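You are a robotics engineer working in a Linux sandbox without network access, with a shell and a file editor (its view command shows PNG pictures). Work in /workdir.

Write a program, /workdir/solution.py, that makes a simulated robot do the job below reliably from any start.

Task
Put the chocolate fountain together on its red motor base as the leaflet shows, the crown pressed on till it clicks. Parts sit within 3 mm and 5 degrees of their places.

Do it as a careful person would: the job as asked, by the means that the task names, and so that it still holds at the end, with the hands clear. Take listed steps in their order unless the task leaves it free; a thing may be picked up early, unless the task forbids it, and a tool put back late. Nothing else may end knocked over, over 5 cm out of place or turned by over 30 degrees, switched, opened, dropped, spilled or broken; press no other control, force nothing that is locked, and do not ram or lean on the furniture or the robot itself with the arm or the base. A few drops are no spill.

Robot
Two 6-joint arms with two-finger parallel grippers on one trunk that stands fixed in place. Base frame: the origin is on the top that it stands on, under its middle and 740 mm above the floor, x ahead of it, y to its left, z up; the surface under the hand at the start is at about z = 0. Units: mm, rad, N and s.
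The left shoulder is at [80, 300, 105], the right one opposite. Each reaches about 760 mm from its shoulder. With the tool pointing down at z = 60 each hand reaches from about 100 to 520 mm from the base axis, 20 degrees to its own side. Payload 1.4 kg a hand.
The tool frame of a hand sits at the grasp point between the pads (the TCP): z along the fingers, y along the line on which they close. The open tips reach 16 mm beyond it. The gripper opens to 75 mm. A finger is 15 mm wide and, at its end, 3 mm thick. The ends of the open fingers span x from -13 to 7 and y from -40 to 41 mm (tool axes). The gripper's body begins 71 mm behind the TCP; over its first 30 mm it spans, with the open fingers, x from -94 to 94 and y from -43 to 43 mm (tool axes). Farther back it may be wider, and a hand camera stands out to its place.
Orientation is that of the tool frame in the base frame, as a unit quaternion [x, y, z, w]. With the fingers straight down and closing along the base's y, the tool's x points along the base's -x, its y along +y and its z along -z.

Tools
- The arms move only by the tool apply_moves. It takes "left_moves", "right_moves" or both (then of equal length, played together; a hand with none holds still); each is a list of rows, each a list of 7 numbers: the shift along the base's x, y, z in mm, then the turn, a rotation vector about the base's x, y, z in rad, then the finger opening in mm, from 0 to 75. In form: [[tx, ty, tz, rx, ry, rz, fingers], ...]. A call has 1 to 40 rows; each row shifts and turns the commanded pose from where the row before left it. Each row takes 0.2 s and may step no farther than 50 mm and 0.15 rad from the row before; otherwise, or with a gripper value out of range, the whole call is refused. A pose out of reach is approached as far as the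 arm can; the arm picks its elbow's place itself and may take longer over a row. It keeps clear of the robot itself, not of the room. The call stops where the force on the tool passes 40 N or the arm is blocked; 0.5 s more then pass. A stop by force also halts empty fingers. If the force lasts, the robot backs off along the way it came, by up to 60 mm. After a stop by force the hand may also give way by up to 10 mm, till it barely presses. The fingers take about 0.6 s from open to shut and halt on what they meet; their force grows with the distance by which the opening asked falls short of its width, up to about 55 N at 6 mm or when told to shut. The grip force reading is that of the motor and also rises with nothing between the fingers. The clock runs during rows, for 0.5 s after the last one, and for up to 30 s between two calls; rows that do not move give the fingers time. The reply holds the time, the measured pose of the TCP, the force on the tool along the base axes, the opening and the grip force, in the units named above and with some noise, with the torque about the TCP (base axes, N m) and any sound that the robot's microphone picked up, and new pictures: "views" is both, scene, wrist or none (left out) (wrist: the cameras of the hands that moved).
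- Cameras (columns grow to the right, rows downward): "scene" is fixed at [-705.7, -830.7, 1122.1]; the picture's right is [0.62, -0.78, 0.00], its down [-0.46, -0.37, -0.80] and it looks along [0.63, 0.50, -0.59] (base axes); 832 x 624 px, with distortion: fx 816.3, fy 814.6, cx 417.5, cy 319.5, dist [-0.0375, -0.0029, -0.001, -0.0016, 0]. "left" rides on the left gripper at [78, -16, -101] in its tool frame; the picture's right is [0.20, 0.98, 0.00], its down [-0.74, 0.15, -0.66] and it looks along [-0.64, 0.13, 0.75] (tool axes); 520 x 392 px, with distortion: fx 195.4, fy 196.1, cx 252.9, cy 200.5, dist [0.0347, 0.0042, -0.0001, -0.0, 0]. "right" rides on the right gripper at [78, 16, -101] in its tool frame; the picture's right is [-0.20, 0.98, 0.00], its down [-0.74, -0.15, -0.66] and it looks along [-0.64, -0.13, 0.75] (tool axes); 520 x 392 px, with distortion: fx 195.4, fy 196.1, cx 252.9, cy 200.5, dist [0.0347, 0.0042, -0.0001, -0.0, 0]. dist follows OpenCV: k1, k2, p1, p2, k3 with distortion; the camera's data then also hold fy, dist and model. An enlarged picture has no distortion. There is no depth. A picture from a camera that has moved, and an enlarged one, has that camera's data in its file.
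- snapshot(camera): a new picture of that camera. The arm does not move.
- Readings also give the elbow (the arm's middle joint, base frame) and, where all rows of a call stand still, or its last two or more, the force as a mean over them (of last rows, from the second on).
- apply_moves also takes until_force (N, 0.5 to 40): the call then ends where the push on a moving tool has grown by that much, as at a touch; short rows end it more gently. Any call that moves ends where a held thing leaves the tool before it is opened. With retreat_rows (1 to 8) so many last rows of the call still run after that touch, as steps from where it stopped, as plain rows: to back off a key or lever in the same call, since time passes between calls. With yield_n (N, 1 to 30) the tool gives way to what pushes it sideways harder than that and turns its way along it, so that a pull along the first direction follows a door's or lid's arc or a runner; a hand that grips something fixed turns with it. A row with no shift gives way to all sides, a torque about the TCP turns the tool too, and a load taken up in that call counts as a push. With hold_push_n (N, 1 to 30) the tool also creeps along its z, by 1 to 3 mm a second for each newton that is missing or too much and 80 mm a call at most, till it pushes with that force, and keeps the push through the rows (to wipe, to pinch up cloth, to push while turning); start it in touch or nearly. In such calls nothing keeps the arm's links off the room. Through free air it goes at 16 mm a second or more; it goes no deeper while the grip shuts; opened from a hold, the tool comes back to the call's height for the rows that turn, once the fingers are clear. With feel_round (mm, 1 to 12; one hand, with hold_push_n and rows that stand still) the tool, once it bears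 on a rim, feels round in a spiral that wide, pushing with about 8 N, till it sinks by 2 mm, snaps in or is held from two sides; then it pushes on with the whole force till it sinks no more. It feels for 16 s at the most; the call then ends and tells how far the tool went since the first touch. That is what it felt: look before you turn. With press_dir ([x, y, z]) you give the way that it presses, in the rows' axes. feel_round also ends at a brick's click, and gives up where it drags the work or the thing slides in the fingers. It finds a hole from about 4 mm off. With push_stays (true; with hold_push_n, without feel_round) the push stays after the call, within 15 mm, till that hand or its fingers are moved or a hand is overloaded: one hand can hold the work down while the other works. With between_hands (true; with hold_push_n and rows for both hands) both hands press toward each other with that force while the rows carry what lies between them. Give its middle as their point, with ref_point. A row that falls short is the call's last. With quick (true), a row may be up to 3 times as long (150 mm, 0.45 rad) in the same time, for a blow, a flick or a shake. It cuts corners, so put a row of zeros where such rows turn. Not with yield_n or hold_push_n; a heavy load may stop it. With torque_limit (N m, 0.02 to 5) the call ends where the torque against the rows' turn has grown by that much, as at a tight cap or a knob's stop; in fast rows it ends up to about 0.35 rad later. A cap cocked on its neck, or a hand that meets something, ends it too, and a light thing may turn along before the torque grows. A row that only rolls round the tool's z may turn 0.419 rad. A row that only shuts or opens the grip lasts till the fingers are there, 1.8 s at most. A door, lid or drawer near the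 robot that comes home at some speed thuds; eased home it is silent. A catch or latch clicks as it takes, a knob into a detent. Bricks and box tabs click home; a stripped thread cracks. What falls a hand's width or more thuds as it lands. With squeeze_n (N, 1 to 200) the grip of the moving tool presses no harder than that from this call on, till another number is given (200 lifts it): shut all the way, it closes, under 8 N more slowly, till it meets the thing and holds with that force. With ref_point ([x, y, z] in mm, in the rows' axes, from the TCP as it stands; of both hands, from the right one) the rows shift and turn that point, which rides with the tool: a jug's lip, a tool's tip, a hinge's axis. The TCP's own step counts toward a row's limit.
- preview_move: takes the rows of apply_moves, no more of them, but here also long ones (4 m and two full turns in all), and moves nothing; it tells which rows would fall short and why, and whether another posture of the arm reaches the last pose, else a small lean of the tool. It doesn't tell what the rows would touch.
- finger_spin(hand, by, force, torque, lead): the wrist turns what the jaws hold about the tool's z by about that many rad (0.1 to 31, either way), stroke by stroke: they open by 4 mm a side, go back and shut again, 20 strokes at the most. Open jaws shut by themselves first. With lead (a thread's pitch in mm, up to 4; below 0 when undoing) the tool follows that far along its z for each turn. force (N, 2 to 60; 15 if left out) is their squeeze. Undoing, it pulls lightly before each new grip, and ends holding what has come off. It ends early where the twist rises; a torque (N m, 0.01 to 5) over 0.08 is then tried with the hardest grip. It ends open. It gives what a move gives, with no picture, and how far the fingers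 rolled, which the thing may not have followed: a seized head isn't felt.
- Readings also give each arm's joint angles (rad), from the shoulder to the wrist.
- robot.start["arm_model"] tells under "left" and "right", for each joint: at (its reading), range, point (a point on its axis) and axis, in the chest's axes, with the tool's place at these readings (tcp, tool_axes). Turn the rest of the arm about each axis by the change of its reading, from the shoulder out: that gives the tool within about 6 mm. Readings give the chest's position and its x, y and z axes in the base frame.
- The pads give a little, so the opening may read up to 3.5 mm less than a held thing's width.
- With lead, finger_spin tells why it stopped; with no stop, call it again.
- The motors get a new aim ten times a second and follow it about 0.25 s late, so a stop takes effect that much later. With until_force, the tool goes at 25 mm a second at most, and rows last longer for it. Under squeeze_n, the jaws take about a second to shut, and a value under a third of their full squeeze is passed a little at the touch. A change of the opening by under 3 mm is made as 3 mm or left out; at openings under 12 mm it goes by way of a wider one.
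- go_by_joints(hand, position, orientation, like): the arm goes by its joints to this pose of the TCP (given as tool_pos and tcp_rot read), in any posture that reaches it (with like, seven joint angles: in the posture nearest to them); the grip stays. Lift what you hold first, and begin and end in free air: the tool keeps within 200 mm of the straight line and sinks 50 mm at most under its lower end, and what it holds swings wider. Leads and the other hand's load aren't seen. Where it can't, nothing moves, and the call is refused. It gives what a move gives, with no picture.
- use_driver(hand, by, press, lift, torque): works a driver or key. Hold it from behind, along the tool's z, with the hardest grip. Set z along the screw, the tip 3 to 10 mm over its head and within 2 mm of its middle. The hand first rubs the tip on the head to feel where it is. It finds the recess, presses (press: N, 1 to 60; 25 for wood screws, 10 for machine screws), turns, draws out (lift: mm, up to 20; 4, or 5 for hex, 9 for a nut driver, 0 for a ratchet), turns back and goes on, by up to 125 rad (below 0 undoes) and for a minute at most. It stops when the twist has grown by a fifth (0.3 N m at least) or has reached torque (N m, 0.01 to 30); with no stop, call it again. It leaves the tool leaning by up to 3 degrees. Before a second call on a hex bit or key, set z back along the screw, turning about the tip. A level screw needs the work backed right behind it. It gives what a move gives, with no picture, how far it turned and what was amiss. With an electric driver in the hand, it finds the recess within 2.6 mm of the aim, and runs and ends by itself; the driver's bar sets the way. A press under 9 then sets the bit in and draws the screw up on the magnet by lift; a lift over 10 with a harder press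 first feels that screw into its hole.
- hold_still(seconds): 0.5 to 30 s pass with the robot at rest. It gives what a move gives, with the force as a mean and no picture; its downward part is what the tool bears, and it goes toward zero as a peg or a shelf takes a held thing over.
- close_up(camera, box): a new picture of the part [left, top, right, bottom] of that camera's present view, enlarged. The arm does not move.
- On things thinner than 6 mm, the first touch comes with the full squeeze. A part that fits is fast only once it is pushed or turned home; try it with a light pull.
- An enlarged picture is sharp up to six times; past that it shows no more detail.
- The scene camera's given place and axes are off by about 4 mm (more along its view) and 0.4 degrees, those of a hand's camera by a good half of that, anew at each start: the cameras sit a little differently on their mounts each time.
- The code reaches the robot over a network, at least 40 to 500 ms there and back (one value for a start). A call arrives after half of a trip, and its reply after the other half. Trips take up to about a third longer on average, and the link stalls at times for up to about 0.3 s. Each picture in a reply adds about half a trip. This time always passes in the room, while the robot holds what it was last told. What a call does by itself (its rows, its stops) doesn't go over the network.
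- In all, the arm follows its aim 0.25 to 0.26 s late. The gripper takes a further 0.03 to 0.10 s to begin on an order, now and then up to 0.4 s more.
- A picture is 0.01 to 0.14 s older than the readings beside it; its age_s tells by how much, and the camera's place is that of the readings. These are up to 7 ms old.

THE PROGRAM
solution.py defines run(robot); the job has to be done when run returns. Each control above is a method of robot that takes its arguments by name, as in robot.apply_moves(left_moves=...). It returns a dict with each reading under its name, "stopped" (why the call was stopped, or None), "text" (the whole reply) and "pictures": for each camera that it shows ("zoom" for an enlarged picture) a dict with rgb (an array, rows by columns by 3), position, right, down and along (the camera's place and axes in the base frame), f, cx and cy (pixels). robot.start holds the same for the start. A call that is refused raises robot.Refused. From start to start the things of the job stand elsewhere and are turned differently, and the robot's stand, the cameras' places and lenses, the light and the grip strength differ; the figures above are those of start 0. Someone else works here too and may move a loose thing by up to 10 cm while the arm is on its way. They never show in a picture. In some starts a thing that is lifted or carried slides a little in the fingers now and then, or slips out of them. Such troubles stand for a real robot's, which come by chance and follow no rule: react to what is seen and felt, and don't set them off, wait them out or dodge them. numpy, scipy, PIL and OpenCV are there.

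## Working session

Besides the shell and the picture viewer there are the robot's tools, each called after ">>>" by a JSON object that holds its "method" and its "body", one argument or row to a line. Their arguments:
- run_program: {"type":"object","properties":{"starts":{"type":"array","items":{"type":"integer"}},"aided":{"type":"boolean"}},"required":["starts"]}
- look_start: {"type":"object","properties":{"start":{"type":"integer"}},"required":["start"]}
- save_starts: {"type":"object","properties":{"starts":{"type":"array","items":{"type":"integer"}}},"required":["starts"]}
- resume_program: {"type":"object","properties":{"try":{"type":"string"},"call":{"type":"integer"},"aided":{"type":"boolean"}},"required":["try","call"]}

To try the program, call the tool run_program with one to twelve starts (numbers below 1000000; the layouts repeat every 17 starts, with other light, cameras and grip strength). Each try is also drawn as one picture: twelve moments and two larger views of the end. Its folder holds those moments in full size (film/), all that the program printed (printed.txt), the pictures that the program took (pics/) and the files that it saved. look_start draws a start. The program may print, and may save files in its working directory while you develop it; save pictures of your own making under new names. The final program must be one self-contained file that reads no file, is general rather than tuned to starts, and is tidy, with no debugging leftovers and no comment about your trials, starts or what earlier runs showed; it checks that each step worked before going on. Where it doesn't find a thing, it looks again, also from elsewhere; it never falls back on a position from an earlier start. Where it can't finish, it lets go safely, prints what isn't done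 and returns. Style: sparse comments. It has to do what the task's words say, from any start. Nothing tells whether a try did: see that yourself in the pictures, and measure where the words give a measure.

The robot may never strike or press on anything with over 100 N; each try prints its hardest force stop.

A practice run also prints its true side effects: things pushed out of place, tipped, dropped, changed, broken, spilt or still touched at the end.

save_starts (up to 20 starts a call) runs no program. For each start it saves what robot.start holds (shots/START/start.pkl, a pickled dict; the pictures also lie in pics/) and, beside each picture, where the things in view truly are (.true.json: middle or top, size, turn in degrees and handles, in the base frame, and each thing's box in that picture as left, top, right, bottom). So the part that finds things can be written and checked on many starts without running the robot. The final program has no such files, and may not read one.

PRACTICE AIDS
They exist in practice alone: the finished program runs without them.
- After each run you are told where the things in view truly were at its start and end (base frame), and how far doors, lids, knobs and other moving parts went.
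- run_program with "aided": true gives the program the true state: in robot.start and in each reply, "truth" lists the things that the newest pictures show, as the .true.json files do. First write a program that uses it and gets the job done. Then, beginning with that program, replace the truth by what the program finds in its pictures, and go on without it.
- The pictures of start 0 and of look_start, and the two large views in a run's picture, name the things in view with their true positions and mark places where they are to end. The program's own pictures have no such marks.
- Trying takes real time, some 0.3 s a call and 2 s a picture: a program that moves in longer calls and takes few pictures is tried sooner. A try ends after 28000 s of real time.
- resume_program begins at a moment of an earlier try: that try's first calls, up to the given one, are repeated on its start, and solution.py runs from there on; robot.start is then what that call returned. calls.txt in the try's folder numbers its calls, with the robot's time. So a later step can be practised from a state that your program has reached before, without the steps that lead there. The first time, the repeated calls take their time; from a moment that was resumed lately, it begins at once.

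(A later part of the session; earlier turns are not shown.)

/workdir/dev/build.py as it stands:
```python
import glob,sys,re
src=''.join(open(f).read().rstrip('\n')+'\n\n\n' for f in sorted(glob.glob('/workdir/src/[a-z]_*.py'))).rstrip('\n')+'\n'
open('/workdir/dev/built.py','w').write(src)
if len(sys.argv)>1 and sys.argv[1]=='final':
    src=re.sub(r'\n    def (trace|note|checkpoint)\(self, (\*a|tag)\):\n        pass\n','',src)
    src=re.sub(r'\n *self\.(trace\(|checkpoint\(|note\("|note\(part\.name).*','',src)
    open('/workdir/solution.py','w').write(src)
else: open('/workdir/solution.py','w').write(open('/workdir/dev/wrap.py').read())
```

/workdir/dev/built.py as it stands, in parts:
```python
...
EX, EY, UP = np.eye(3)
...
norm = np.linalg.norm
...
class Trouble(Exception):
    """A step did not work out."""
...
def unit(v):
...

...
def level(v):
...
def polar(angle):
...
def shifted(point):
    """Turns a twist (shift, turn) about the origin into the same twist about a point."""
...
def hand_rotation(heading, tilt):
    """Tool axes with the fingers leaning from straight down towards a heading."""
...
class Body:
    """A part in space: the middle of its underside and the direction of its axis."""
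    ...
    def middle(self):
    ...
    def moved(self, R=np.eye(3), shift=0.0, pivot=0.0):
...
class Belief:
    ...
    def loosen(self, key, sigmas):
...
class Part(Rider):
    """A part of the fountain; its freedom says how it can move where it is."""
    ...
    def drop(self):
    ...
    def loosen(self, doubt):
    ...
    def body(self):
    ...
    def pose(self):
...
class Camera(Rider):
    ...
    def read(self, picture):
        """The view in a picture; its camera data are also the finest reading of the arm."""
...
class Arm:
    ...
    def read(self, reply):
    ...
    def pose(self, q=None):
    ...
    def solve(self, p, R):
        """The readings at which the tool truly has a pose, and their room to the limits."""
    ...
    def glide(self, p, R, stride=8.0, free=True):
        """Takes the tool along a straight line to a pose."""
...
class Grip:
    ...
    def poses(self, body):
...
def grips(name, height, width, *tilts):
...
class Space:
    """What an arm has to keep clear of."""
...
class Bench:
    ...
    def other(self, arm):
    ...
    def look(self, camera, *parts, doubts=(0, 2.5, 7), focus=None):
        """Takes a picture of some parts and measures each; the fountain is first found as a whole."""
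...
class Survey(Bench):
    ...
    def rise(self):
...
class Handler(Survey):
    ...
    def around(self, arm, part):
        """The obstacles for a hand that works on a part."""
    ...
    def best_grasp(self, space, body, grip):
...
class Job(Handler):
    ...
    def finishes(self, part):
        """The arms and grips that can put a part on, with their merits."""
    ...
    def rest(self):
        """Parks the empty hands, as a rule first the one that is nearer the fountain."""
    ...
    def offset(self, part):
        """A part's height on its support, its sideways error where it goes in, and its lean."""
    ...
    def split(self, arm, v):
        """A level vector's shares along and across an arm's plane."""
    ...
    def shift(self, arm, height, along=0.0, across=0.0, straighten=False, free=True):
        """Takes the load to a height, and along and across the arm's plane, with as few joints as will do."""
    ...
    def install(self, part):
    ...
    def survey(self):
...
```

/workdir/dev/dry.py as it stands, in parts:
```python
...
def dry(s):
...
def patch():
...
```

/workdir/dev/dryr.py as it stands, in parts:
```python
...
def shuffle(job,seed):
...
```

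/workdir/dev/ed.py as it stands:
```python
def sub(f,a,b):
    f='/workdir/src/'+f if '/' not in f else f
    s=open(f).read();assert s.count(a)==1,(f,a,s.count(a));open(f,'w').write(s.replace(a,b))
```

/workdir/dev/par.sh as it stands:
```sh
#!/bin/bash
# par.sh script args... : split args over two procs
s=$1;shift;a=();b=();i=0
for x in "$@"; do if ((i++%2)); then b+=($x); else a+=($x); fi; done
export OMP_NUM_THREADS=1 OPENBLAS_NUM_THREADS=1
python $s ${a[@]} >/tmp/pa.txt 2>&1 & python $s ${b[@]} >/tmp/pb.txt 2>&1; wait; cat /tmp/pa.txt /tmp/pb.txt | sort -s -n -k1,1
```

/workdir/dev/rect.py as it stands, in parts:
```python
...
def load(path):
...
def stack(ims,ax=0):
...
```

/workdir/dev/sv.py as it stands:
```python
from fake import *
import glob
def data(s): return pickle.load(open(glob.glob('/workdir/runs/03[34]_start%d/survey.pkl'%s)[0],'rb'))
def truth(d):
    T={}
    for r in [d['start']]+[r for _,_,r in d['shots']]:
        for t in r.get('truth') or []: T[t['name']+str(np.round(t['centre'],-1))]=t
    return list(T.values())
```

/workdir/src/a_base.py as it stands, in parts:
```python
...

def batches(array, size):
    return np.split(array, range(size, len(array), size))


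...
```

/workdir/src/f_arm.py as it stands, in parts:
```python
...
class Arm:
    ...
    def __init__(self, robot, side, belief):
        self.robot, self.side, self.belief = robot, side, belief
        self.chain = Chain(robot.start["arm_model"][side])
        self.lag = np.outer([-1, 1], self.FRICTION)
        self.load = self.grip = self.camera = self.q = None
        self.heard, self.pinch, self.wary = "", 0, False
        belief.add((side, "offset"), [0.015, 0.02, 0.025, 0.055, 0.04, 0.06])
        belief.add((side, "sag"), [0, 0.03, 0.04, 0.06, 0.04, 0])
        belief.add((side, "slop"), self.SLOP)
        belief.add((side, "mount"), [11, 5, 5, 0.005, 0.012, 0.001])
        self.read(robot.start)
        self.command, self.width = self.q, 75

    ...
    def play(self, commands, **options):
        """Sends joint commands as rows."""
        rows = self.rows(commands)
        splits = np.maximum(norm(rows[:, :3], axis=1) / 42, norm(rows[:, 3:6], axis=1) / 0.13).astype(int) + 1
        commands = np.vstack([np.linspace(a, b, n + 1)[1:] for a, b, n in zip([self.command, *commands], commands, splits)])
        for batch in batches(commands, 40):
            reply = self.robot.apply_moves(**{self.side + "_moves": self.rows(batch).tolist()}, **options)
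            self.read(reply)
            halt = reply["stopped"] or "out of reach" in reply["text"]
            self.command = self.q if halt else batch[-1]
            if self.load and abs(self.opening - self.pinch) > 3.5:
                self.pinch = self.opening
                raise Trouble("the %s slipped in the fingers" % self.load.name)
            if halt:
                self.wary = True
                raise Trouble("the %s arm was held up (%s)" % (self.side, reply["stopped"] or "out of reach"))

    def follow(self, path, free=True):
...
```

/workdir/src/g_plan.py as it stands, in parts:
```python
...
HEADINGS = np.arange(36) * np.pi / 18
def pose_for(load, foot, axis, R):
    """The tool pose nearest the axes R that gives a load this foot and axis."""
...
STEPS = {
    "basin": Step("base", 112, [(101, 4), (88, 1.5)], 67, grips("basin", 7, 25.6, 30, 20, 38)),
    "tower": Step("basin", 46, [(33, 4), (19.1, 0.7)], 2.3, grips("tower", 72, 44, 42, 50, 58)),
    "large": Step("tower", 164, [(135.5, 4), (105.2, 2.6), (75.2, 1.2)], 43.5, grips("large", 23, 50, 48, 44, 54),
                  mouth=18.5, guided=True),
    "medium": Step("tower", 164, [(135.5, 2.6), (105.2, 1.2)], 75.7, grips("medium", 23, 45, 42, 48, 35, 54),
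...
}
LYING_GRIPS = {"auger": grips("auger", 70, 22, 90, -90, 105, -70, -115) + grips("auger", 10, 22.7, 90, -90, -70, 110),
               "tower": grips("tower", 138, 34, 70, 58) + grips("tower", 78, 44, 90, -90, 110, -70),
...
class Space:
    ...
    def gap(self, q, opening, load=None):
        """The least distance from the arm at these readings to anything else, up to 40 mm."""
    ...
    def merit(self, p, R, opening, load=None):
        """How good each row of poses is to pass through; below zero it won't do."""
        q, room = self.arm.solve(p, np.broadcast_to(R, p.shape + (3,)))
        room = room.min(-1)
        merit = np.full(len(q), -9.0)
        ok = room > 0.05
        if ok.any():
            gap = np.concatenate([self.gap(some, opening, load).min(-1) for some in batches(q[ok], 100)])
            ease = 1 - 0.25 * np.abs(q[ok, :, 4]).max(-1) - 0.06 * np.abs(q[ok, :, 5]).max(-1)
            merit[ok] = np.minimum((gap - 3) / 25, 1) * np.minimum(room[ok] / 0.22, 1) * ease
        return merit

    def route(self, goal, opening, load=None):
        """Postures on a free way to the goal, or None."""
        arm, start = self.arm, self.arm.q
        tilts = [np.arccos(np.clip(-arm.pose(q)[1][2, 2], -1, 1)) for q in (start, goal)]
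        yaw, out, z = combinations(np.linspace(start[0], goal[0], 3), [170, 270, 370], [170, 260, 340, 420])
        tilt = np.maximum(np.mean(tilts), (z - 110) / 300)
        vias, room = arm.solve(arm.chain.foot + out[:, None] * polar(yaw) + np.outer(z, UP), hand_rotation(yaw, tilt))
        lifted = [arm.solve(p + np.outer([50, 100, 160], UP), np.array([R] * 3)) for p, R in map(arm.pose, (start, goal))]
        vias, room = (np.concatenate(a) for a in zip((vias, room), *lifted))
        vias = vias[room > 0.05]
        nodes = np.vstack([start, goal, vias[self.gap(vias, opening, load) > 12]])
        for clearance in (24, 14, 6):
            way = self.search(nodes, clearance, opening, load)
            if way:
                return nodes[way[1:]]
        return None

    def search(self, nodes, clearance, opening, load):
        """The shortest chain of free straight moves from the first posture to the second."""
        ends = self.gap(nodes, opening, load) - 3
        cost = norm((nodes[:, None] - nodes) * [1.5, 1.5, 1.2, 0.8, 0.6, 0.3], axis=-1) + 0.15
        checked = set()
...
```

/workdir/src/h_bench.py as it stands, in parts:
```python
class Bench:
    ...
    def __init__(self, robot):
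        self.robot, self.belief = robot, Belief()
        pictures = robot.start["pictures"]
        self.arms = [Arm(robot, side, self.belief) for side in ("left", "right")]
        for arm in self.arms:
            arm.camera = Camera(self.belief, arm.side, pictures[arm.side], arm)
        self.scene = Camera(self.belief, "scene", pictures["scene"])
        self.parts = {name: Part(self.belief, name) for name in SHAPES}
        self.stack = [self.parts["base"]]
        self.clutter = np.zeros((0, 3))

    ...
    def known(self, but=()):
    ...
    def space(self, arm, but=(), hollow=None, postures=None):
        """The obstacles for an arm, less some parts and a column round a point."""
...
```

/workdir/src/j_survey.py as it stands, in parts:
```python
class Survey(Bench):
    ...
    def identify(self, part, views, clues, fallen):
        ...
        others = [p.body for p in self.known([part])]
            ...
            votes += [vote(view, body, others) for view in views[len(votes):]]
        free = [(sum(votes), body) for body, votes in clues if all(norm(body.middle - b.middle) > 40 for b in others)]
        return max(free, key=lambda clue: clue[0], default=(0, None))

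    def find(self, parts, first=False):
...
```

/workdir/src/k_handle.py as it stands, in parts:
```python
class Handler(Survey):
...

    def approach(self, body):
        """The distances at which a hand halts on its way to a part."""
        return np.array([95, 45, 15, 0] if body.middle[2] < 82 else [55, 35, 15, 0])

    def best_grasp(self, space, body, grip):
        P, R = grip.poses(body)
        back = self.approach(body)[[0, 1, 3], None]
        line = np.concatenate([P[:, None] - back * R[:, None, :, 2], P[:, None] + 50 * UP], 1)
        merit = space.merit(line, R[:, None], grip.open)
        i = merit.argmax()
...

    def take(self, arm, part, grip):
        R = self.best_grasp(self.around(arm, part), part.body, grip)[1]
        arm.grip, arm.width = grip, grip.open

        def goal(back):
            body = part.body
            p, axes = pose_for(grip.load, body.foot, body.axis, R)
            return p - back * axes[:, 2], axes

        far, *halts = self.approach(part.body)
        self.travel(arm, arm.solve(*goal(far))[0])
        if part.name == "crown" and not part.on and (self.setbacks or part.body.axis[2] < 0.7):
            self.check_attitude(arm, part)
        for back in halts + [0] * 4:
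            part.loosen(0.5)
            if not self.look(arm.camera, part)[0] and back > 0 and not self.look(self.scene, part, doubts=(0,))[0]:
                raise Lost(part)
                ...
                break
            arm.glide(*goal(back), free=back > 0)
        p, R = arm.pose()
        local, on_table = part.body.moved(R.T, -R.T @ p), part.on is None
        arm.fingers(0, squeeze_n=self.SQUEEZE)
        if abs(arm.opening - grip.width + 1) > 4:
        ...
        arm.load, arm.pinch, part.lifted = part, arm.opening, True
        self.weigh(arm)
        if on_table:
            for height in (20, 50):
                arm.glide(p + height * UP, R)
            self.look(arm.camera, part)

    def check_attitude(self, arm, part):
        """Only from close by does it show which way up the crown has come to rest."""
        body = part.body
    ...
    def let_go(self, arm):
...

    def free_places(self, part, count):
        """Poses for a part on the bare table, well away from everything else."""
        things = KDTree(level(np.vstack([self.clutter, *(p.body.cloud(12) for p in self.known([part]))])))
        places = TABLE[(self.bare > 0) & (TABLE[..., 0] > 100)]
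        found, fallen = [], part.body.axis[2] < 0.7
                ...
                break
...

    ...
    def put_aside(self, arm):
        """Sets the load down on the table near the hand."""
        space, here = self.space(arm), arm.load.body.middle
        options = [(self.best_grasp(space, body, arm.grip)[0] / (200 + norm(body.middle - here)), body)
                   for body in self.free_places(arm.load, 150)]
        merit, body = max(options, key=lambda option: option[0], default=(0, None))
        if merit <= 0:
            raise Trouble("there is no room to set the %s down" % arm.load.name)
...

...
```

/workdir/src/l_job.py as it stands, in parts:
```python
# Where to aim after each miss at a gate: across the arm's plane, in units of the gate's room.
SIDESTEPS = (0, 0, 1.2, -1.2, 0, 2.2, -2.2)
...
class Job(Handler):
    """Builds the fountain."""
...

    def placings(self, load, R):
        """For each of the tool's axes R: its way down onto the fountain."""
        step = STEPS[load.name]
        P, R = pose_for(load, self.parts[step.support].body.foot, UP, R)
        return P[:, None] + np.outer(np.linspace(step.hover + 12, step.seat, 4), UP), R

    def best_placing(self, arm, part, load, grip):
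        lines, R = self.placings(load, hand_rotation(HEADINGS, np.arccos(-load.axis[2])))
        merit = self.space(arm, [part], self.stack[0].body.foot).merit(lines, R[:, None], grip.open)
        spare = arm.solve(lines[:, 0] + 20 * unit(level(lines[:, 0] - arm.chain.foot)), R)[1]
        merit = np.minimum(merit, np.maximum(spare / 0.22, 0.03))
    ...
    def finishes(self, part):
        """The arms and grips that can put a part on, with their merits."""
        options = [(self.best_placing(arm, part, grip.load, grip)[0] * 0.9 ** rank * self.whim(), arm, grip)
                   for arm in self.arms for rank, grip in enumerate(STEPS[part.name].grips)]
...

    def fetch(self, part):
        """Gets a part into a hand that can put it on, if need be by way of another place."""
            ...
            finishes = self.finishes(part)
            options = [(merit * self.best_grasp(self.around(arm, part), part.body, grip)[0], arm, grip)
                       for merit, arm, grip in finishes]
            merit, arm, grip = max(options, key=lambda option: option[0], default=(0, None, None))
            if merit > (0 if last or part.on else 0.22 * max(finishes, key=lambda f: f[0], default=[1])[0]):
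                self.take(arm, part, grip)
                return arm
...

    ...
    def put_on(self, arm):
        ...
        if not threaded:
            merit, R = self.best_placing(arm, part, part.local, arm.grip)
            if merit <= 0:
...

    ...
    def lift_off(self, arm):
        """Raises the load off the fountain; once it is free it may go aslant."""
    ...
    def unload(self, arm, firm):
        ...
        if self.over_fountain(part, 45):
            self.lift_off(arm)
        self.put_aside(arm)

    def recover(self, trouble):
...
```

View /workdir/pics/a.png

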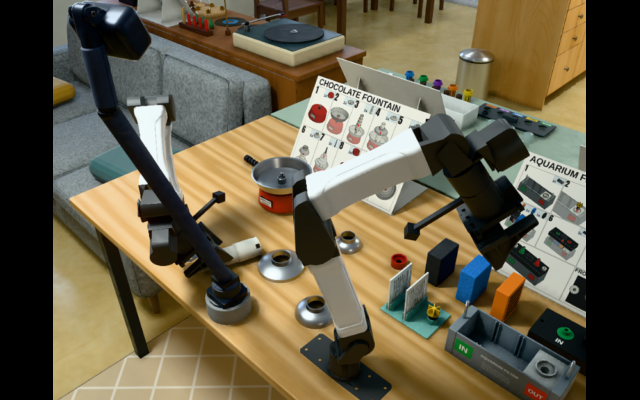

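```bash
cd /workdir && cat dev/dryr.py; grep -n "def nofollow" -A8 dev/s5.py
```

```text
from dry import *
ALL=[truth_bodies(truth(data(s))) for s in range(17,34)]
def shuffle(job,seed):
    r=np.random.default_rng(seed)
    for n in r.permutation(list(SHAPES)):
        p=job.parts[n];things=KDTree(level(np.vstack([job.clutter,*(q.body.cloud(12) for q in job.known([p]))])))
        M=np.array([T[n].middle[:2] for T in ALL]);H=ConvexHull(M).equations
        for _ in range(300):
            b=resting(n,p.body.middle+r.uniform(0,100)*polar(r.uniform(0,6.3)),about(UP,r.uniform(-.3,.3))@p.body.axis)
            if (H[:,:2]@b.middle[:2]+H[:,2]<25).all() and things.query(level(b.cloud(15)))[0].min()>20 and min(norm(level(b.middle)-a.chain.foot) for a in job.arms)>b.shape.radius+75 and b.cloud(20)[:,0].min()>45:
                p.lay(b,1.5);break
if __name__=='__main__':
  patch()
  for k in map(int,sys.argv[1:]):
    job=dry(17+k%17);shuffle(job,k);pos=' '.join('%s%s'%(n[:3],p.body.middle[:2].astype(int)) for n,p in job.parts.items());Job.ATTEMPTS=4
    try:
        job.survey();job.rest()
        for n in STEPS: job.install(job.parts[n])
    except Exception as e:
        job.out.append('FAIL '+repr(e)+' '+'>'.join(f.name for f in traceback.extract_tb(e.__traceback__)[1:]))
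    bad=[o for o in job.out if '[' in o or '/-' in o or 'FAIL' in o]
    print(k,'ok' if not bad else ' '.join(o.split('/r')[0] for o in job.out)+'  '+pos,flush=True)
```

```bash
cd /workdir && grep -rn "def nofollow" -A6 dev/*.py | head -12; cat > dev/drys.py <<'EOF'
# dry run with random arm errors and random setbacks
from dryr import *
import collections
G={}
def chance(p): return G['r'].uniform()<p
def patch2():
    patch()
    def pg(self,arm,cams,gate,room):
        r=G['r'];self.shift(arm,gate+2.5,*r.normal(0,2,2))
        self.shift(arm,gate+2.5,*-self.split(arm,self.offset(arm.load)[1]),True)
        if self.setbacks<4 and chance(.2): raise Trouble('x')
        self.shift(arm,gate-7);return True
    Job.pass_gate=pg
    Job.check_load=lambda self,arm: chance(.7)
    def inspect(self,part,c):
        st=STEPS[part.name]
        if self.setbacks<3 and chance(.15):
            part.put(Body(part.name,G['r'].choice(st.rests[1:])*UP,UP+.08*polar(G['r'].uniform(0,6))),Part.ASKEW,1.5,self.parts[st.support]);return False
        part.put(Body(part.name,st.seat*UP),Part.SEATED,1.5,self.parts[st.support]);return True
    Job.inspect=inspect
    def fingers(self,width,**k):
        self.width=width;self.opening=width or self.grip.width-1
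        if self.load and width==0: pass
    Arm.fingers=fingers
    def weigh(self,arm):
        if arm.load: self.belief[arm.load.name][:]=G['r'].normal(0,1,6)*Part.HELD*1.5
    Job.weigh=weigh
    def note(self,*a):
        t=a[1]
        if str(t)!='x' and not isinstance(t,Lost): self.out.append('[%s @%s]'%(t,'>'.join(f.name for f in traceback.extract_tb(t.__traceback__)[1:])))
    Job.note=note
if __name__=='__main__':
  patch2()
  for k in map(int,sys.argv[1:]):
    job=dry(17+k%17);G['r']=r=np.random.default_rng(k)
    if k%2: shuffle(job,k)
    for a in job.arms:
        for key in ('offset','sag','mount'):
            s=job.belief.slots[a.side,key];job.belief.x[s]=r.normal(0,.9,6)*np.sqrt(np.diag(job.belief.P)[s])
    try:
        job.survey();job.rest()
        for n in STEPS: job.install(job.parts[n])
    except Exception as e:
        job.out.append('FAIL '+n+repr(e)[:50])
    bad=collections.Counter(o for o in job.out if '[' in o or '/-' in o or 'FAIL' in o)
    print(k,'ok' if not bad else ' '.join('%s x%d'%b for b in bad.items()),flush=True)
EOF
cd dev; (timeout 3000 ./par.sh drys.py $(seq 0 67) > /tmp/drys.txt 2>&1 &) ; sleep 560; cat /tmp/pa.txt /tmp/pb.txt | cut -c1-400
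```

```text
dev/d2.py:5:def nofollow(self,path,free=True): self.q=path[-1];self.command=self.q
dev/d2.py-6-def fingers(self,width,**k): self.width=width;self.opening=width or 25
dev/d2.py-7-Arm.follow=nofollow;Arm.fingers=fingers;Bench.look=lambda self,cam,*parts:[True]*len(parts)
dev/d2.py-8-_r=Space.route
dev/d2.py-9-def route(self,goal,op,load=None):
dev/d2.py-10-    r=_r(self,goal,op,load)
dev/d2.py-11-    print('ends',r is None,self.gap(np.array([self.arm.q,goal]),op,load),self.arm.q,goal,self.arm.pose()[0],self.arm.pose(goal)[0])
--
dev/fake.py:24:def nofollow(self,path,free=True): self.q=path[-1];self.command=self.q
dev/fake.py-25-if __name__=='__main__':
dev/fake.py-26-  Arm.follow=nofollow
dev/fake.py-27-  for st in range(17):
0 ok
2 [there is no free way for the left arm @recover>unload>put_aside>sd>set_down>travel]> x11 [there is no free way for the left arm @recover>unload>put_aside>sd>set_down>travel] x1 FAIL largeTrouble('there is no free way for the left arm') x1
4 [there is no free way for the left arm @recover>unload>put_aside>sd>set_down>travel]> x11 [there is no free way for the left arm @recover>unload>put_aside>sd>set_down>travel] x1 FAIL largeTrouble('there is no free way for the left arm') x1
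6 ok
8 ok
10 ok
12 ok
14 [there is no free way for the left arm @recover>rest>park>travel] x13 FAIL largeTrouble('there is no free way for the left arm') x1
16 ok
18 ok
20 ok
22 ok
24 ok
26 ok
28 ok
30 ok
32 [there is no free way for the left arm @recover>unload>put_aside>sd>set_down>travel]> x2
34 ok
36 ok
38 ok
1 ok
3 ok
5 ok
7 ok
9 ok
11 [the crown cannot be brought over the fountain @attempt>put_on]> x4
13 ok
15 ok
17 ok
19 ok
21 ok
23 ok
25 ok
27 ok
29 ok
31 [no hand can both take the small and put it on @attempt>fetch] x14 FAIL smallTrouble('no hand can both take the small and put i x1
33 ok
35 ok
37 ok
39 ok
41 ok
43 ok
45 ok
```

```bash
cd /workdir/dev; sleep 240; cat /tmp/pa.txt /tmp/pb.txt | awk '$1>38' | grep -v " ok$" | cut -c1-330; cat > dbg.py <<'EOF'
import drys,sys,runpy
from drys import *
np.set_printoptions(precision=2,suppress=True,linewidth=170)
_r=Space.route;N=[0]
def route(self,goal,op,load=None):
    r=_r(self,goal,op,load)
    if r is None and any(f.name=='travel' for f in traceback.extract_stack()):
        a=self.arm;job=[f for f in [sys._getframe(1).f_locals['self']]][0]
        print(' '.join(job.out[-4:]));print('gaps',self.gap(np.array([a.q,goal]),op,load),'q',a.q,'p',a.pose()[0],a.pose()[1][:,2],'goal',goal,a.pose(goal)[0],'other',job.other(a).pose()[0],job.other(a).q,'base',job.stack[0].body.foot,a.load and job.offset(a.load))
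        N[0]+=1
        if N[0]>1: raise SystemExit
    return r
Space.route=route
exec(open('drys.py').read().split("if __name__=='__main__':")[1].replace('\n  ','\n'))
EOF
for k in 2 4 14; do python dbg.py $k; done
```

```text
61 [the large cannot be brought over the fountain @attempt>put_on]> x1
bas:l20(0.8)/r38,270,h75,d12/r-66,269,h-30,d36S tow:l42(1.0)/r14,225,h75,d12/r2,270,h60,d12 lar:l48(0.8)/r38,270,h75,d12/r63,340,h75,d12/r38,270,h75,d12>
gaps [40. 40.] q [-0.17 -0.28  0.05 -0.5  -0.07 -0.06] p [377.83 240.38 284.35] [ 0.74 -0.14 -0.66] goal [-0.77 -0.35  0.93 -1.31 -0.02 -0.02] [292.25  79.91  81.05] other [337.59 111.78 295.81] [ 0.99  0.14 -0.24 -1.    0.17  0.66] base [387. 240.   0.] (np.float64(178.99906975206824), array([ 0.,  0., -0.]), np.float64(2.8422399560995676e-06))
bas:l20(0.8)/r38,270,h75,d12/r-66,269,h-30,d36S tow:l42(1.0)/r14,225,h75,d12/r2,270,h60,d12 lar:l48(0.8)/r38,270,h75,d12/r63,340,h75,d12/r38,270,h75,d12> [there is no free way for the left arm @recover>unload>put_aside>sd>set_down>travel]>
gaps [40. 40.] q [-0.17 -0.28  0.05 -0.5  -0.07 -0.06] p [377.83 240.38 284.35] [ 0.74 -0.14 -0.66] goal [-0.77 -0.35  0.93 -1.31 -0.02 -0.02] [292.25  79.91  81.05] other [337.59 111.78 295.81] [ 0.99  0.14 -0.24 -1.    0.17  0.66] base [387. 240.   0.] (np.float64(178.99906975206824), array([ 0.,  0., -0.]), np.float64(2.8422399560995676e-06))
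4 ok
bas:l20(0.9)/r4,270,h75,d12S tow:l42(0.8)/r63,270,h90,d12S lar:l48(0.9)/r16,225,h90,d12/r-86,270,h15,d12S lar:l48(0.4)/r3,225,h75,d12
gaps [-4.68 40.  ] q [-0.25 -0.9   0.63 -0.33 -0.2  -0.26] p [216.84 247.41 198.85] [ 0.63 -0.37 -0.68] goal [ 0.62 -0.48 -0.04  0.06  0.06 -0.01] [205.32 422.4  300.  ] other [ 251.21 -461.05  300.  ] [-0.68 -0.28 -0.22 -0.18  0.01 -0.01] base [239. 235.   0.] None
tow:l42(0.8)/r63,270,h90,d12S lar:l48(0.9)/r16,225,h90,d12/r-86,270,h15,d12S lar:l48(0.4)/r3,225,h75,d12 [there is no free way for the left arm @recover>rest>park>travel]
gaps [-4.68 40.  ] q [-0.25 -0.9   0.63 -0.33 -0.2  -0.26] p [216.84 247.41 198.85] [ 0.63 -0.37 -0.68] goal [ 0.62 -0.48 -0.04  0.06  0.06 -0.01] [205.32 422.4  300.  ] other [ 251.21 -461.05  300.  ] [-0.68 -0.28 -0.22 -0.18  0.01 -0.01] base [239. 235.   0.] None
```

```bash
cd /workdir/dev; cat > dbg2.py <<'EOF'
import drys,sys
from drys import *
np.set_printoptions(precision=2,suppress=True,linewidth=170)
_f=Job.fetch
def fetch(self,part):
    if part.name==os.environ['P']:
        print(self.stack[0].body.foot,part.body.foot,[(round(m,2),a.side[0],STEPS[part.name].grips.index(g),round(self.best_grasp(self.around(a,part),part.body,g)[0],2)) for m,a,g in self.finishes(part)].__repr__().replace('np.float64',''))
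    return _f(self,part)
Job.fetch=fetch;Job.ATTEMPTS=5
exec(open('drys.py').read().split("if __name__=='__main__':")[1].replace('\n  ','\n'))
EOF
(P=small python dbg2.py 31 | cut -c1-300) & (P=crown python dbg2.py 11 | cut -c1-300 > /tmp/o); wait; cat /tmp/o
```

```text
[220.68 249.45   0.  ] [ 359.44 -136.78    0.  ] [((0.52), 'l', 0, (0.98)), ((0.41), 'l', 1, (0.97)), ((0.27), 'l', 3, (0.68))]
[220.68 249.45   0.  ] [220.68 249.45 204.8 ] [((0.43), 'l', 0, (-9.0)), ((0.2), 'l', 1, (-9.0)), ((0.22), 'l', 3, (-9.0))]
[220.68 249.45   0.  ] [220.68 249.45 204.8 ] [((0.5), 'l', 0, (-9.0)), ((0.19), 'l', 1, (-9.0)), ((0.16), 'l', 3, (-9.0))]
[220.68 249.45   0.  ] [220.68 249.45 204.8 ] [((0.26), 'l', 0, (-9.0)), ((0.34), 'l', 1, (-9.0)), ((0.21), 'l', 3, (-9.0))]
[220.68 249.45   0.  ] [220.68 249.45 204.8 ] [((0.52), 'l', 0, (-9.0)), ((0.27), 'l', 1, (-9.0)), ((0.12), 'l', 3, (-9.0))]
31 [no hand can both take the small and put it on @attempt>fetch>fetch] x4 FAIL smallTrouble('no hand can both take the small and put i x1
[217.54 253.49   0.  ] [414.88 167.83   0.  ] [((0.25), 'l', 0, (0.68))]
[217.54 253.49   0.  ] [430. 165.   0.] [((0.13), 'l', 0, (0.72))]
[217.54 253.49   0.  ] [440. 140.   0.] [((0.1), 'l', 0, (0.75))]
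[217.54 253.49   0.  ] [450. 115.   0.] [((0.24), 'l', 0, (0.74))]
[217.54 253.49   0.  ] [405. 100.   0.] [((0.12), 'l', 0, (0.76))]
11 [the crown cannot be brought over the fountain @attempt>put_on]> x4
```

```bash
cd /workdir/dev; cat > dbg3.py <<'EOF'
from drys import *
np.set_printoptions(precision=2,suppress=True,linewidth=200)
job=dry(17+14)
r=np.random.default_rng(31)
for base in ([220,250],[209,227],[180,280],[229,237],[211,12],[450,0],[200,-230]):
  for n,h in (('small',135.5+69),('crown',154+69),('large',105+69)):
    b=Body(n,[*base,h]);out=[]
    for a in job.arms:
      for g in grips(n,STEPS[n].grips[0].height,STEPS[n].grips[0].width,20,28,35,42,48,54):
        P,R=g.poses(b)
        rm=lambda *ds:np.minimum.reduce([a.solve(P-back*R[:,:,2]+up*UP,R)[1] for back,up in ds]).max()
        v=[rm((0,0),(0,40)),rm((0,0),(55,0),(0,50)),rm((0,0),(35,0))]
        if max(v)>0: out.append('%s%.0f:%s'%(a.side[0],np.degrees(np.arccos(-g.load.axis[2])),np.array(v)))
    print(base,n,*out)
EOF
python dbg3.py
```

```text
[220, 250] small l35:[ 0.04 -0.05  0.03] l42:[ 0.15 -0.02  0.06] l48:[ 0.12 -0.11 -0.01] l54:[ 0.06 -0.22 -0.06] r54:[-0.05 -0.16  0.18]
[220, 250] crown l35:[ 0.04 -0.05  0.03] l42:[ 0.15 -0.02  0.06] l48:[ 0.12 -0.11 -0.01] l54:[ 0.06 -0.22 -0.07] r54:[-0.06 -0.16  0.18]
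[220, 250] large l28:[ 0.05 -0.04  0.04] l35:[0.14 0.05 0.13] l42:[0.17 0.01 0.09] l48:[ 0.15 -0.08  0.03] l54:[ 0.11 -0.22 -0.06] r48:[-0.16 -0.16  0.13] r54:[0.14 0.1  0.28]
[209, 227] small l35:[ 0.04 -0.05  0.03] l42:[ 0.14 -0.03  0.04] l48:[ 0.1  -0.12 -0.01] l54:[ 0.05 -0.42 -0.14] r48:[-0.16 -0.16  0.13] r54:[0.13 0.07 0.28]
[209, 227] crown l35:[ 0.04 -0.06  0.03] l42:[ 0.14 -0.03  0.03] l48:[ 0.1  -0.12 -0.01] l54:[ 0.05 -0.43 -0.14] r48:[-0.16 -0.16  0.13] r54:[0.12 0.07 0.28]
[209, 227] large l28:[ 0.04 -0.04  0.04] l35:[0.14 0.04 0.12] l42:[ 0.17 -0.01  0.08] l48:[ 0.12 -0.12  0.01] l54:[ 0.1  -0.34 -0.06] r42:[-0.16 -0.16  0.07] r48:[0.08 0.02 0.24] r54:[0.25 0.21 0.36]
[180, 280] small r54:[-0.16 -0.16  0.08]
[180, 280] crown r54:[-0.16 -0.16  0.08]
[180, 280] large l35:[ 0.02 -0.14 -0.06] r54:[ 0.02 -0.07  0.2 ]
[229, 237] small l35:[ 0.07 -0.02  0.07] l42:[0.18 0.03 0.12] l48:[ 0.16 -0.03  0.03] l54:[ 0.14 -0.09 -0.04] r48:[-0.16 -0.16  0.04] r54:[ 0.04 -0.05  0.22]
[229, 237] crown l35:[ 0.07 -0.02  0.06] l42:[0.18 0.03 0.12] l48:[ 0.16 -0.03  0.03] l54:[ 0.14 -0.09 -0.04] r48:[-0.16 -0.16  0.03] r54:[ 0.04 -0.05  0.22]
[229, 237] large l28:[ 0.07 -0.01  0.07] l35:[0.17 0.08 0.16] l42:[0.22 0.06 0.13] l48:[ 0.2  -0.03  0.11] l54:[ 0.14 -0.08  0.04] r48:[-0.04 -0.16  0.18] r54:[0.19 0.15 0.31]
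[211, 12] small l28:[0.07 0.01 0.12] l35:[0.25 0.2  0.29] l42:[0.42 0.38 0.45] l48:[0.53 0.5  0.59] l54:[0.6  0.57 0.66] r28:[ 0.05 -0.01  0.11] r35:[0.25 0.2  0.3 ] r42:[0.43 0.39 0.47] r48:[0.51 0.48 0.58] r54:[0.58 0.55 0.66]
[211, 12] crown l28:[0.07 0.01 0.11] l35:[0.25 0.2  0.29] l42:[0.42 0.37 0.45] l48:[0.53 0.5  0.59] l54:[0.6  0.56 0.66] r28:[ 0.05 -0.01  0.11] r35:[0.25 0.2  0.29] r42:[0.43 0.38 0.47] r48:[0.5  0.48 0.58] r54:[0.58 0.55 0.66]
[211, 12] large l20:[ 0.02 -0.03  0.06] l28:[0.21 0.17 0.25] l35:[0.38 0.34 0.41] l42:[0.54 0.49 0.57] l48:[0.61 0.59 0.68] l54:[0.68 0.62 0.71] r20:[-0.01 -0.07  0.05] r28:[0.21 0.16 0.25] r35:[0.38 0.34 0.42] r42:[0.52 0.49 0.59] r48:[0.59 0.56 0.66] r54:[0.66 0.63 0.73]
[450, 0] small l42:[-0.01 -0.16  0.19] l48:[0.19 0.15 0.33] l54:[0.32 0.29 0.43] r42:[-0.01 -0.16  0.19] r48:[0.19 0.15 0.33] r54:[0.32 0.29 0.43]
[450, 0] crown l42:[-0.02 -0.16  0.19] l48:[0.19 0.14 0.33] l54:[0.32 0.29 0.43] r42:[-0.02 -0.16  0.19] r48:[0.19 0.14 0.33] r54:[0.32 0.29 0.43]
[450, 0] large l35:[-0.16 -0.16  0.12] l42:[0.17 0.12 0.3 ] l48:[0.3  0.27 0.42] l54:[0.41 0.38 0.51] r35:[-0.16 -0.16  0.12] r42:[0.17 0.12 0.3 ] r48:[0.3  0.27 0.42] r54:[0.41 0.38 0.51]
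[200, -230] small l48:[-0.16 -0.16  0.12] l54:[0.12 0.07 0.27] r35:[ 0.02 -0.08  0.  ] r42:[ 0.1  -0.08 -0.01] r48:[ 0.06 -0.17 -0.07] r54:[ 0.01 -0.78 -0.16]
[200, -230] crown l48:[-0.16 -0.16  0.12] l54:[0.12 0.06 0.27] r35:[ 0.02 -0.08  0.  ] r42:[ 0.1  -0.08 -0.01] r48:[ 0.06 -0.17 -0.07] r54:[ 0.01 -0.78 -0.16]
[200, -230] large l42:[-0.16 -0.16  0.07] l48:[0.08 0.01 0.24] l54:[0.24 0.21 0.36] r28:[ 0.03 -0.06  0.02] r35:[0.12 0.02 0.1 ] r42:[ 0.13 -0.07  0.04] r48:[ 0.07 -0.15 -0.05] r54:[ 0.01 -0.67 -0.16]
```

```bash
cd /workdir/dev; cat > zone.py <<'EOF'
from dry import *
job=dry(17+14);job.clutter=np.array([[900.,0,0]])
for p in job.parts.values(): p.drop()
patch();job.parts['base'].lay(Body('base',[400,0,0]),1);job.rise();job.rest()
def test(x,y):
    for p in job.parts.values(): p.drop()
    job.parts['base'].lay(Body('base',[x,y,0]),1);job.stack=job.stack[:1];res=[]
    for n,st in STEPS.items():
        p=job.parts[n];p.lay(Body(n,[700,0,0]),1)
        res.append((max([f[0] for f in job.finishes(p)],default=0),n))
        p.put(Body(n,st.seat*UP),Part.SEATED,1,job.parts[st.support]);job.stack.append(p)
    m,n=min(res);return '%s%.2f'%(n[0],m)
for y in map(int,sys.argv[1:]): print('%4d'%y,*[test(x,y) for x in eval(os.environ.get('X','(170,185,200,210,220,235,250,430,470,510)'))],flush=True)
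EOF
time ./par.sh zone.py 0 100 200 230 260 300 350 400 450 520
```

```text
   0 b0.79 b0.78 b0.78 b0.78 b0.79 b0.79 b0.78 c0.60 c0.03 c0.00
 100 b0.78 b0.78 b0.79 b0.79 b0.79 b0.79 b0.78 b0.78 b0.78 c0.27
 200 c0.25 c0.49 c0.59 l0.55 l0.50 b0.72 b0.73 b0.77 b0.78 b0.78
 230 c0.00 c0.00 l0.07 l0.13 l0.19 l0.49 b0.72 b0.79 b0.79 b0.78
 260 c0.00 c0.00 c0.00 l0.07 l0.12 l0.29 l0.64 b0.78 b0.78 b0.77
 300 c0.00 c0.00 c0.00 l0.00 l0.03 l0.24 a0.37 b0.79 b0.79 b0.79
 350 a0.00 a0.00 a0.00 a0.00 a0.08 a0.02 a0.02 b0.78 b0.78 b0.78
 400 a0.00 a0.00 a0.00 a0.00 a0.14 a0.33 a0.64 b0.78 b0.78 b0.78
 450 a0.00 a0.27 a0.47 a0.62 a0.66 a0.73 a0.78 b0.79 b0.79 c0.63
 520 b0.78 b0.79 b0.78 b0.77 b0.78 b0.78 b0.78 b0.79 c0.77 c0.04
real	0m12.724s
user	0m24.318s
sys	0m0.685s
```

```bash
cd /workdir/dev && python - <<'EOF'
from ed import sub
sub('l_job.py','''            self.lift_off(arm)
        self.put_aside(arm)''','''            self.lift_off(arm)
        self.rest()
        self.put_aside(arm)''')
sub('g_plan.py','''        for clearance in (24, 14, 6):
            way = self.search(nodes, clearance, opening, load)
            if way:
                return nodes[way[1:]]
        return None

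    def search(self, nodes, clearance, opening, load):
        """The shortest chain of free straight moves from the first posture to the second."""
        ends = self.gap(nodes, opening, load) - 3
''','''        for clearance, slack in ((24, 3), (14, 3), (6, 3), (5, 8)):
            way = self.search(nodes, clearance, slack, opening, load)
            if way:
                return nodes[way[1:]]
        return None

    def search(self, nodes, clearance, slack, opening, load):
        """The shortest chain of free straight moves from the first posture to the second."""
        ends = self.gap(nodes, opening, load) - slack
''')
sub('g_plan.py','''            merit[ok] = np.minimum((gap - 3) / 25, 1) * np.minimum(room[ok] / 0.22, 1) * ease
''','''            merit[ok] = np.minimum((gap - 3) / 25, 1) * np.minimum(room[ok] / 0.22, 1) * ease
        for posture in self.arm.barred:
            merit *= np.clip(norm(q - posture, axis=-1).min(-1) / 0.6, 0.3, 1)
''')
sub('f_arm.py','''        self.heard, self.pinch, self.wary = "", 0, False
''','''        self.heard, self.pinch, self.wary, self.barred = "", 0, False, []
''')
sub('f_arm.py','''                self.wary = True
''','''                self.wary = True
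                self.barred.append(self.q)
''')
sub('k_handle.py','''    def approach(self, body):
        """The distances at which a hand halts on its way to a part."""
        return np.array([95, 45, 15, 0] if body.middle[2] < 82 else [55, 35, 15, 0])

    def best_grasp(self, space, body, grip):
        P, R = grip.poses(body)
        back = self.approach(body)[[0, 1, 3], None]
        line = np.concatenate([P[:, None] - back * R[:, None, :, 2], P[:, None] + 50 * UP], 1)
''','''    def approach(self, body, R):
        """Where a hand halts on its way to a part, from its goal; it comes more steeply to a part that is up high."""
        back = -R[..., None, :, 2]
        return np.c_[[95, 45, 15, 0]] * back if body.middle[2] < 82 else np.c_[[50, 32, 15, 0]] * unit(back + 0.7 * UP)

    def best_grasp(self, space, body, grip):
        P, R = grip.poses(body)
        line = np.concatenate([P[:, None] + self.approach(body, R)[:, [0, 1, 3]], P[:, None] + 50 * UP], 1)
''')
sub('k_handle.py','''        def goal(back):
            body = part.body
            p, axes = pose_for(grip.load, body.foot, body.axis, R)
            return p - back * axes[:, 2], axes

        far, *halts = self.approach(part.body)
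''','''        def goal(back):
            body = part.body
            return pose_for(grip.load, body.foot + back, body.axis, R)

        far, *halts = self.approach(part.body, R)
''')
sub('k_handle.py','''        for back in halts + [0] * 4:
            part.loosen(0.5)
            if not self.look(arm.camera, part)[0] and back > 0 and not''','''        for back in halts + halts[-1:] * 4:
            part.loosen(0.5)
            if not self.look(arm.camera, part)[0] and back.any() and not''')
sub('k_handle.py','free=back > 0)','free=back.any())')
EOF
python build.py; (timeout 3000 ./par.sh drys.py 2 14 31 32 $(seq 68 101) > /tmp/drys.txt 2>&1 &) ; sleep 520; cat /tmp/pa.txt /tmp/pb.txt | wc -l; cat /tmp/pa.txt /tmp/pb.txt | grep -v " ok$" | cut -c1-400
```

```text
37
78 [the small cannot be brought over the fountain @attempt>put_on]> x1
```

```bash
cd /workdir/dev && python - <<'EOF'
from ed import sub
sub('l_job.py','''    def placings(self, load, R):
        """For each of the tool's axes R: its way down onto the fountain."""
        step = STEPS[load.name]
        P, R = pose_for(load, self.parts[step.support].body.foot, UP, R)
        return P[:, None] + np.outer(np.linspace(step.hover + 12, step.seat, 4), UP), R

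    def best_placing(self, arm, part, load, grip):
        lines, R = self.placings(load, hand_rotation(HEADINGS, np.arccos(-load.axis[2])))
        merit = self.space(arm, [part], self.stack[0].body.foot).merit(lines, R[:, None], grip.open)
''','''    def placings(self, load, R, foot=None):
        """For each of the tool's axes R: its way down onto the support, or onto where that is going to stand."""
        step = STEPS[load.name]
        P, R = pose_for(load, self.parts[step.support].body.foot if foot is None else foot, UP, R)
        return P[:, None] + np.outer(np.linspace(step.hover + 12, step.seat, 4), UP), R

    def best_placing(self, arm, load, grip, foot=None):
        lines, R = self.placings(load, hand_rotation(HEADINGS, np.arccos(-load.axis[2])), foot)
        merit = self.space(arm, [self.parts[load.name]], self.base.body.foot).merit(lines, R[:, None], grip.open)
''')
sub('l_job.py','self.best_placing(arm, part, grip.load, grip)','self.best_placing(arm, grip.load, grip)')
sub('l_job.py','self.best_placing(arm, part, part.local, arm.grip)','self.best_placing(arm, part.local, arm.grip)')
sub('l_job.py','''    def fetch(self, part):''','''    def ease(self, shift):
        """How well the hands could put the upper parts on with the base shifted."""
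        foot = self.base.body.at(STEPS["basin"].seat + STEPS["tower"].seat) + shift
        return min(max(self.best_placing(arm, grip.load, grip, foot)[0] for arm in self.arms for grip in STEPS[name].grips)
                   for name in ("large", "auger", "crown"))

    def make_room(self):
        """Moves the bare base a little, once, if the hands could not get at the top of the fountain."""
        if self.stack[1:] or self.base.lifted or self.ease(0) > CRAMPED:
            return
        things, cloud = self.footprints(self.base), level(self.base.body.cloud(20))
        shifts = [shift for shift in 38 * polar(HEADINGS[::3]) if things.query(cloud + shift)[0].min() > 15]
        merit, shift = best_of((self.ease(shift), shift) for shift in shifts)
        if merit > 2 * CRAMPED:
            self.nudge(self.base, shift)

    def fetch(self, part):''')
sub('l_job.py','''            self.rest()
            arm = self.fetch(part)''','''            self.make_room()
            self.rest()
            arm = self.fetch(part)''')
sub('l_job.py','''# Where to aim''','''CRAMPED = 0.12
# Where to aim''')
sub('k_handle.py','''    def take(self, arm, part, grip):
        R =''','''    def grasp(self, arm, part, grip):
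        R =''')
sub('k_handle.py','''        local, on_table = part.body.moved(R.T, -R.T @ p), part.on is None
''','''        local = part.body.moved(R.T, -R.T @ p)
''')
sub('k_handle.py','''        self.weigh(arm)
        if on_table:
''','''        self.weigh(arm)

    def take(self, arm, part, grip):
        on_table = part.on is None
        self.grasp(arm, part, grip)
        if on_table:
            p, R = arm.pose()
''')
sub('k_handle.py','''    def free_places(self, part, count):
        """Poses for a part on the bare table, well away from everything else."""
        things = KDTree(level(np.vstack([self.clutter, *(p.body.cloud(12) for p in self.known([part]))])))
''','''    def nudge(self, part, shift):
        """Moves a heavy part a short way, barely off the table."""
        merit, arm, grip = best_of((self.best_grasp(self.around(arm, part), part.body, grip)[0], arm, grip)
                                   for arm in self.arms for grip in BASE_GRIPS)
        if merit > 0:
            self.grasp(arm, part, grip)
            p, R = arm.pose()
            with contextlib.suppress(Trouble):
                for way in (22 * UP, 22 * UP + shift, shift):
                    arm.glide(p + way, R, stride=4, free=False)
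            part.lay(part.body, 5)
            self.let_go(arm)
            self.look(arm.camera, part)

    def footprints(self, but):
        return KDTree(level(np.vstack([self.clutter, *(part.body.cloud(12) for part in self.known([but]))])))

    def free_places(self, part, count):
        """Poses for a part on the bare table, well away from everything else."""
        things = self.footprints(part)
''')
sub('g_plan.py','LYING_GRIPS = {','BASE_GRIPS = grips("base", 71, 15.8, 0, 15, 30)\nLYING_GRIPS = {')
import re,glob
for f in glob.glob('/workdir/src/[h-m]_*.py'):
    s=open(f).read();open(f,'w').write(s.replace('self.stack[0]','self.base'))
sub('h_bench.py','''        self.stack = [self.parts["base"]]
''','''        self.base = self.parts["base"]
        self.stack = [self.base]
''')
EOF
grep -n "key=lambda" ../src/*.py
```

```text
../src/d_vision.py:165:    best = max(matches, key=lambda m: m.score * min(1, 1.3 * m.count / most) - 0.002 * m.twist @ prior @ m.twist)
../src/i_find.py:113:    return sorted(found, key=lambda f: -f[0])
../src/j_survey.py:57:        parts.sort(key=lambda p: norm(p.body.middle - view.eye) / np.sqrt(p.body.shape.radius))
../src/j_survey.py:72:        return max(free, key=lambda clue: clue[0], default=(0, None))
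../src/k_handle.py:173:        merit, body = max(options, key=lambda option: option[0], default=(0, None))
../src/k_handle.py:183:        starts = sorted((s for s in starts if s[0] > 0), key=lambda s: -s[0])[:4]
../src/k_handle.py:190:                    best = max(best, (merit, arm, grip, body), key=lambda option: option[0])
../src/l_job.py:70:            merit, arm, grip = max(options, key=lambda option: option[0], default=(0, None, None))
../src/l_job.py:71:            if merit > (0 if last or part.on else 0.22 * max(finishes, key=lambda f: f[0], default=[1])[0]):
../src/l_job.py:83:        for arm in sorted(self.arms, key=lambda arm: norm(level(arm.pose()[0] - foot)), reverse=self.setbacks % 3 == 2):
../src/l_job.py:324:            idle = max(self.arms, key=lambda arm: abs(norm(arm.chain.foot - foot) - 480))
```

```bash
cd /workdir/dev && python - <<'EOF'
from ed import sub
sub('a_base.py','''def batches(''','''def best_of(options, size=2):
    """The option (merit, ...) with the highest merit."""
    return max(options, key=lambda option: option[0], default=(0,) + (None,) * (size - 1))


def batches(''')
sub('j_survey.py','''        free = [(sum(votes), body) for body, votes in clues if all(norm(body.middle - b.middle) > 40 for b in others)]
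        return max(free, key=lambda clue: clue[0], default=(0, None))
''','''        return best_of((sum(votes), body) for body, votes in clues if all(norm(body.middle - b.middle) > 40 for b in others))
''')
sub('k_handle.py','''        options = [(self.best_grasp(space, body, arm.grip)[0] / (200 + norm(body.middle - here)), body)
                   for body in self.free_places(arm.load, 150)]
        merit, body = max(options, key=lambda option: option[0], default=(0, None))
''','''        merit, body = best_of((self.best_grasp(space, body, arm.grip)[0] / (200 + norm(body.middle - here)), body)
                              for body in self.free_places(arm.load, 150))
''')
sub('k_handle.py','best = max(best, (merit, arm, grip, body), key=lambda option: option[0])','best = best_of([best, (merit, arm, grip, body)])')
sub('l_job.py','''            options = [(merit * self.best_grasp(self.around(arm, part), part.body, grip)[0], arm, grip)
                       for merit, arm, grip in finishes]
            merit, arm, grip = max(options, key=lambda option: option[0], default=(0, None, None))
            if merit > (0 if last or part.on else 0.22 * max(finishes, key=lambda f: f[0], default=[1])[0]):
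''','''            merit, arm, grip = best_of(((merit * self.best_grasp(self.around(arm, part), part.body, grip)[0], arm, grip)
                                        for merit, arm, grip in finishes), 3)
            if merit > (0 if last or part.on else 0.22 * best_of(finishes)[0]):
''')
EOF
python build.py; cat > cfg.json <<'EOF'
{"wrap":["install","take","put_on","set_down","recover","search","find","nudge"],"attempts":7,"last":"basin","exec":"_e=B.Job.ease\ndef ease(s,x):\n v=_e(s,x);log('ease',x,v);return v if np.any(x) else 0\nB.Job.ease=ease"}
EOF
python dry.py 27
```

```text
27 bas:l20(0.9)/r63,269,h90,d12 tow:l42(1.0)/r38,225,h90,d12 lar:l44(0.8)/r3,270,h75,d12 med:l42(1.0)/r3,224,h75,d12 sma:l42(1.0)/r3,224,h75,d12 aug:l90(0.7)> aug:r80(0.7)/r-48,189,h-60,d12S cro:l42(0.7)/r3,225,h75,d12 18s
```

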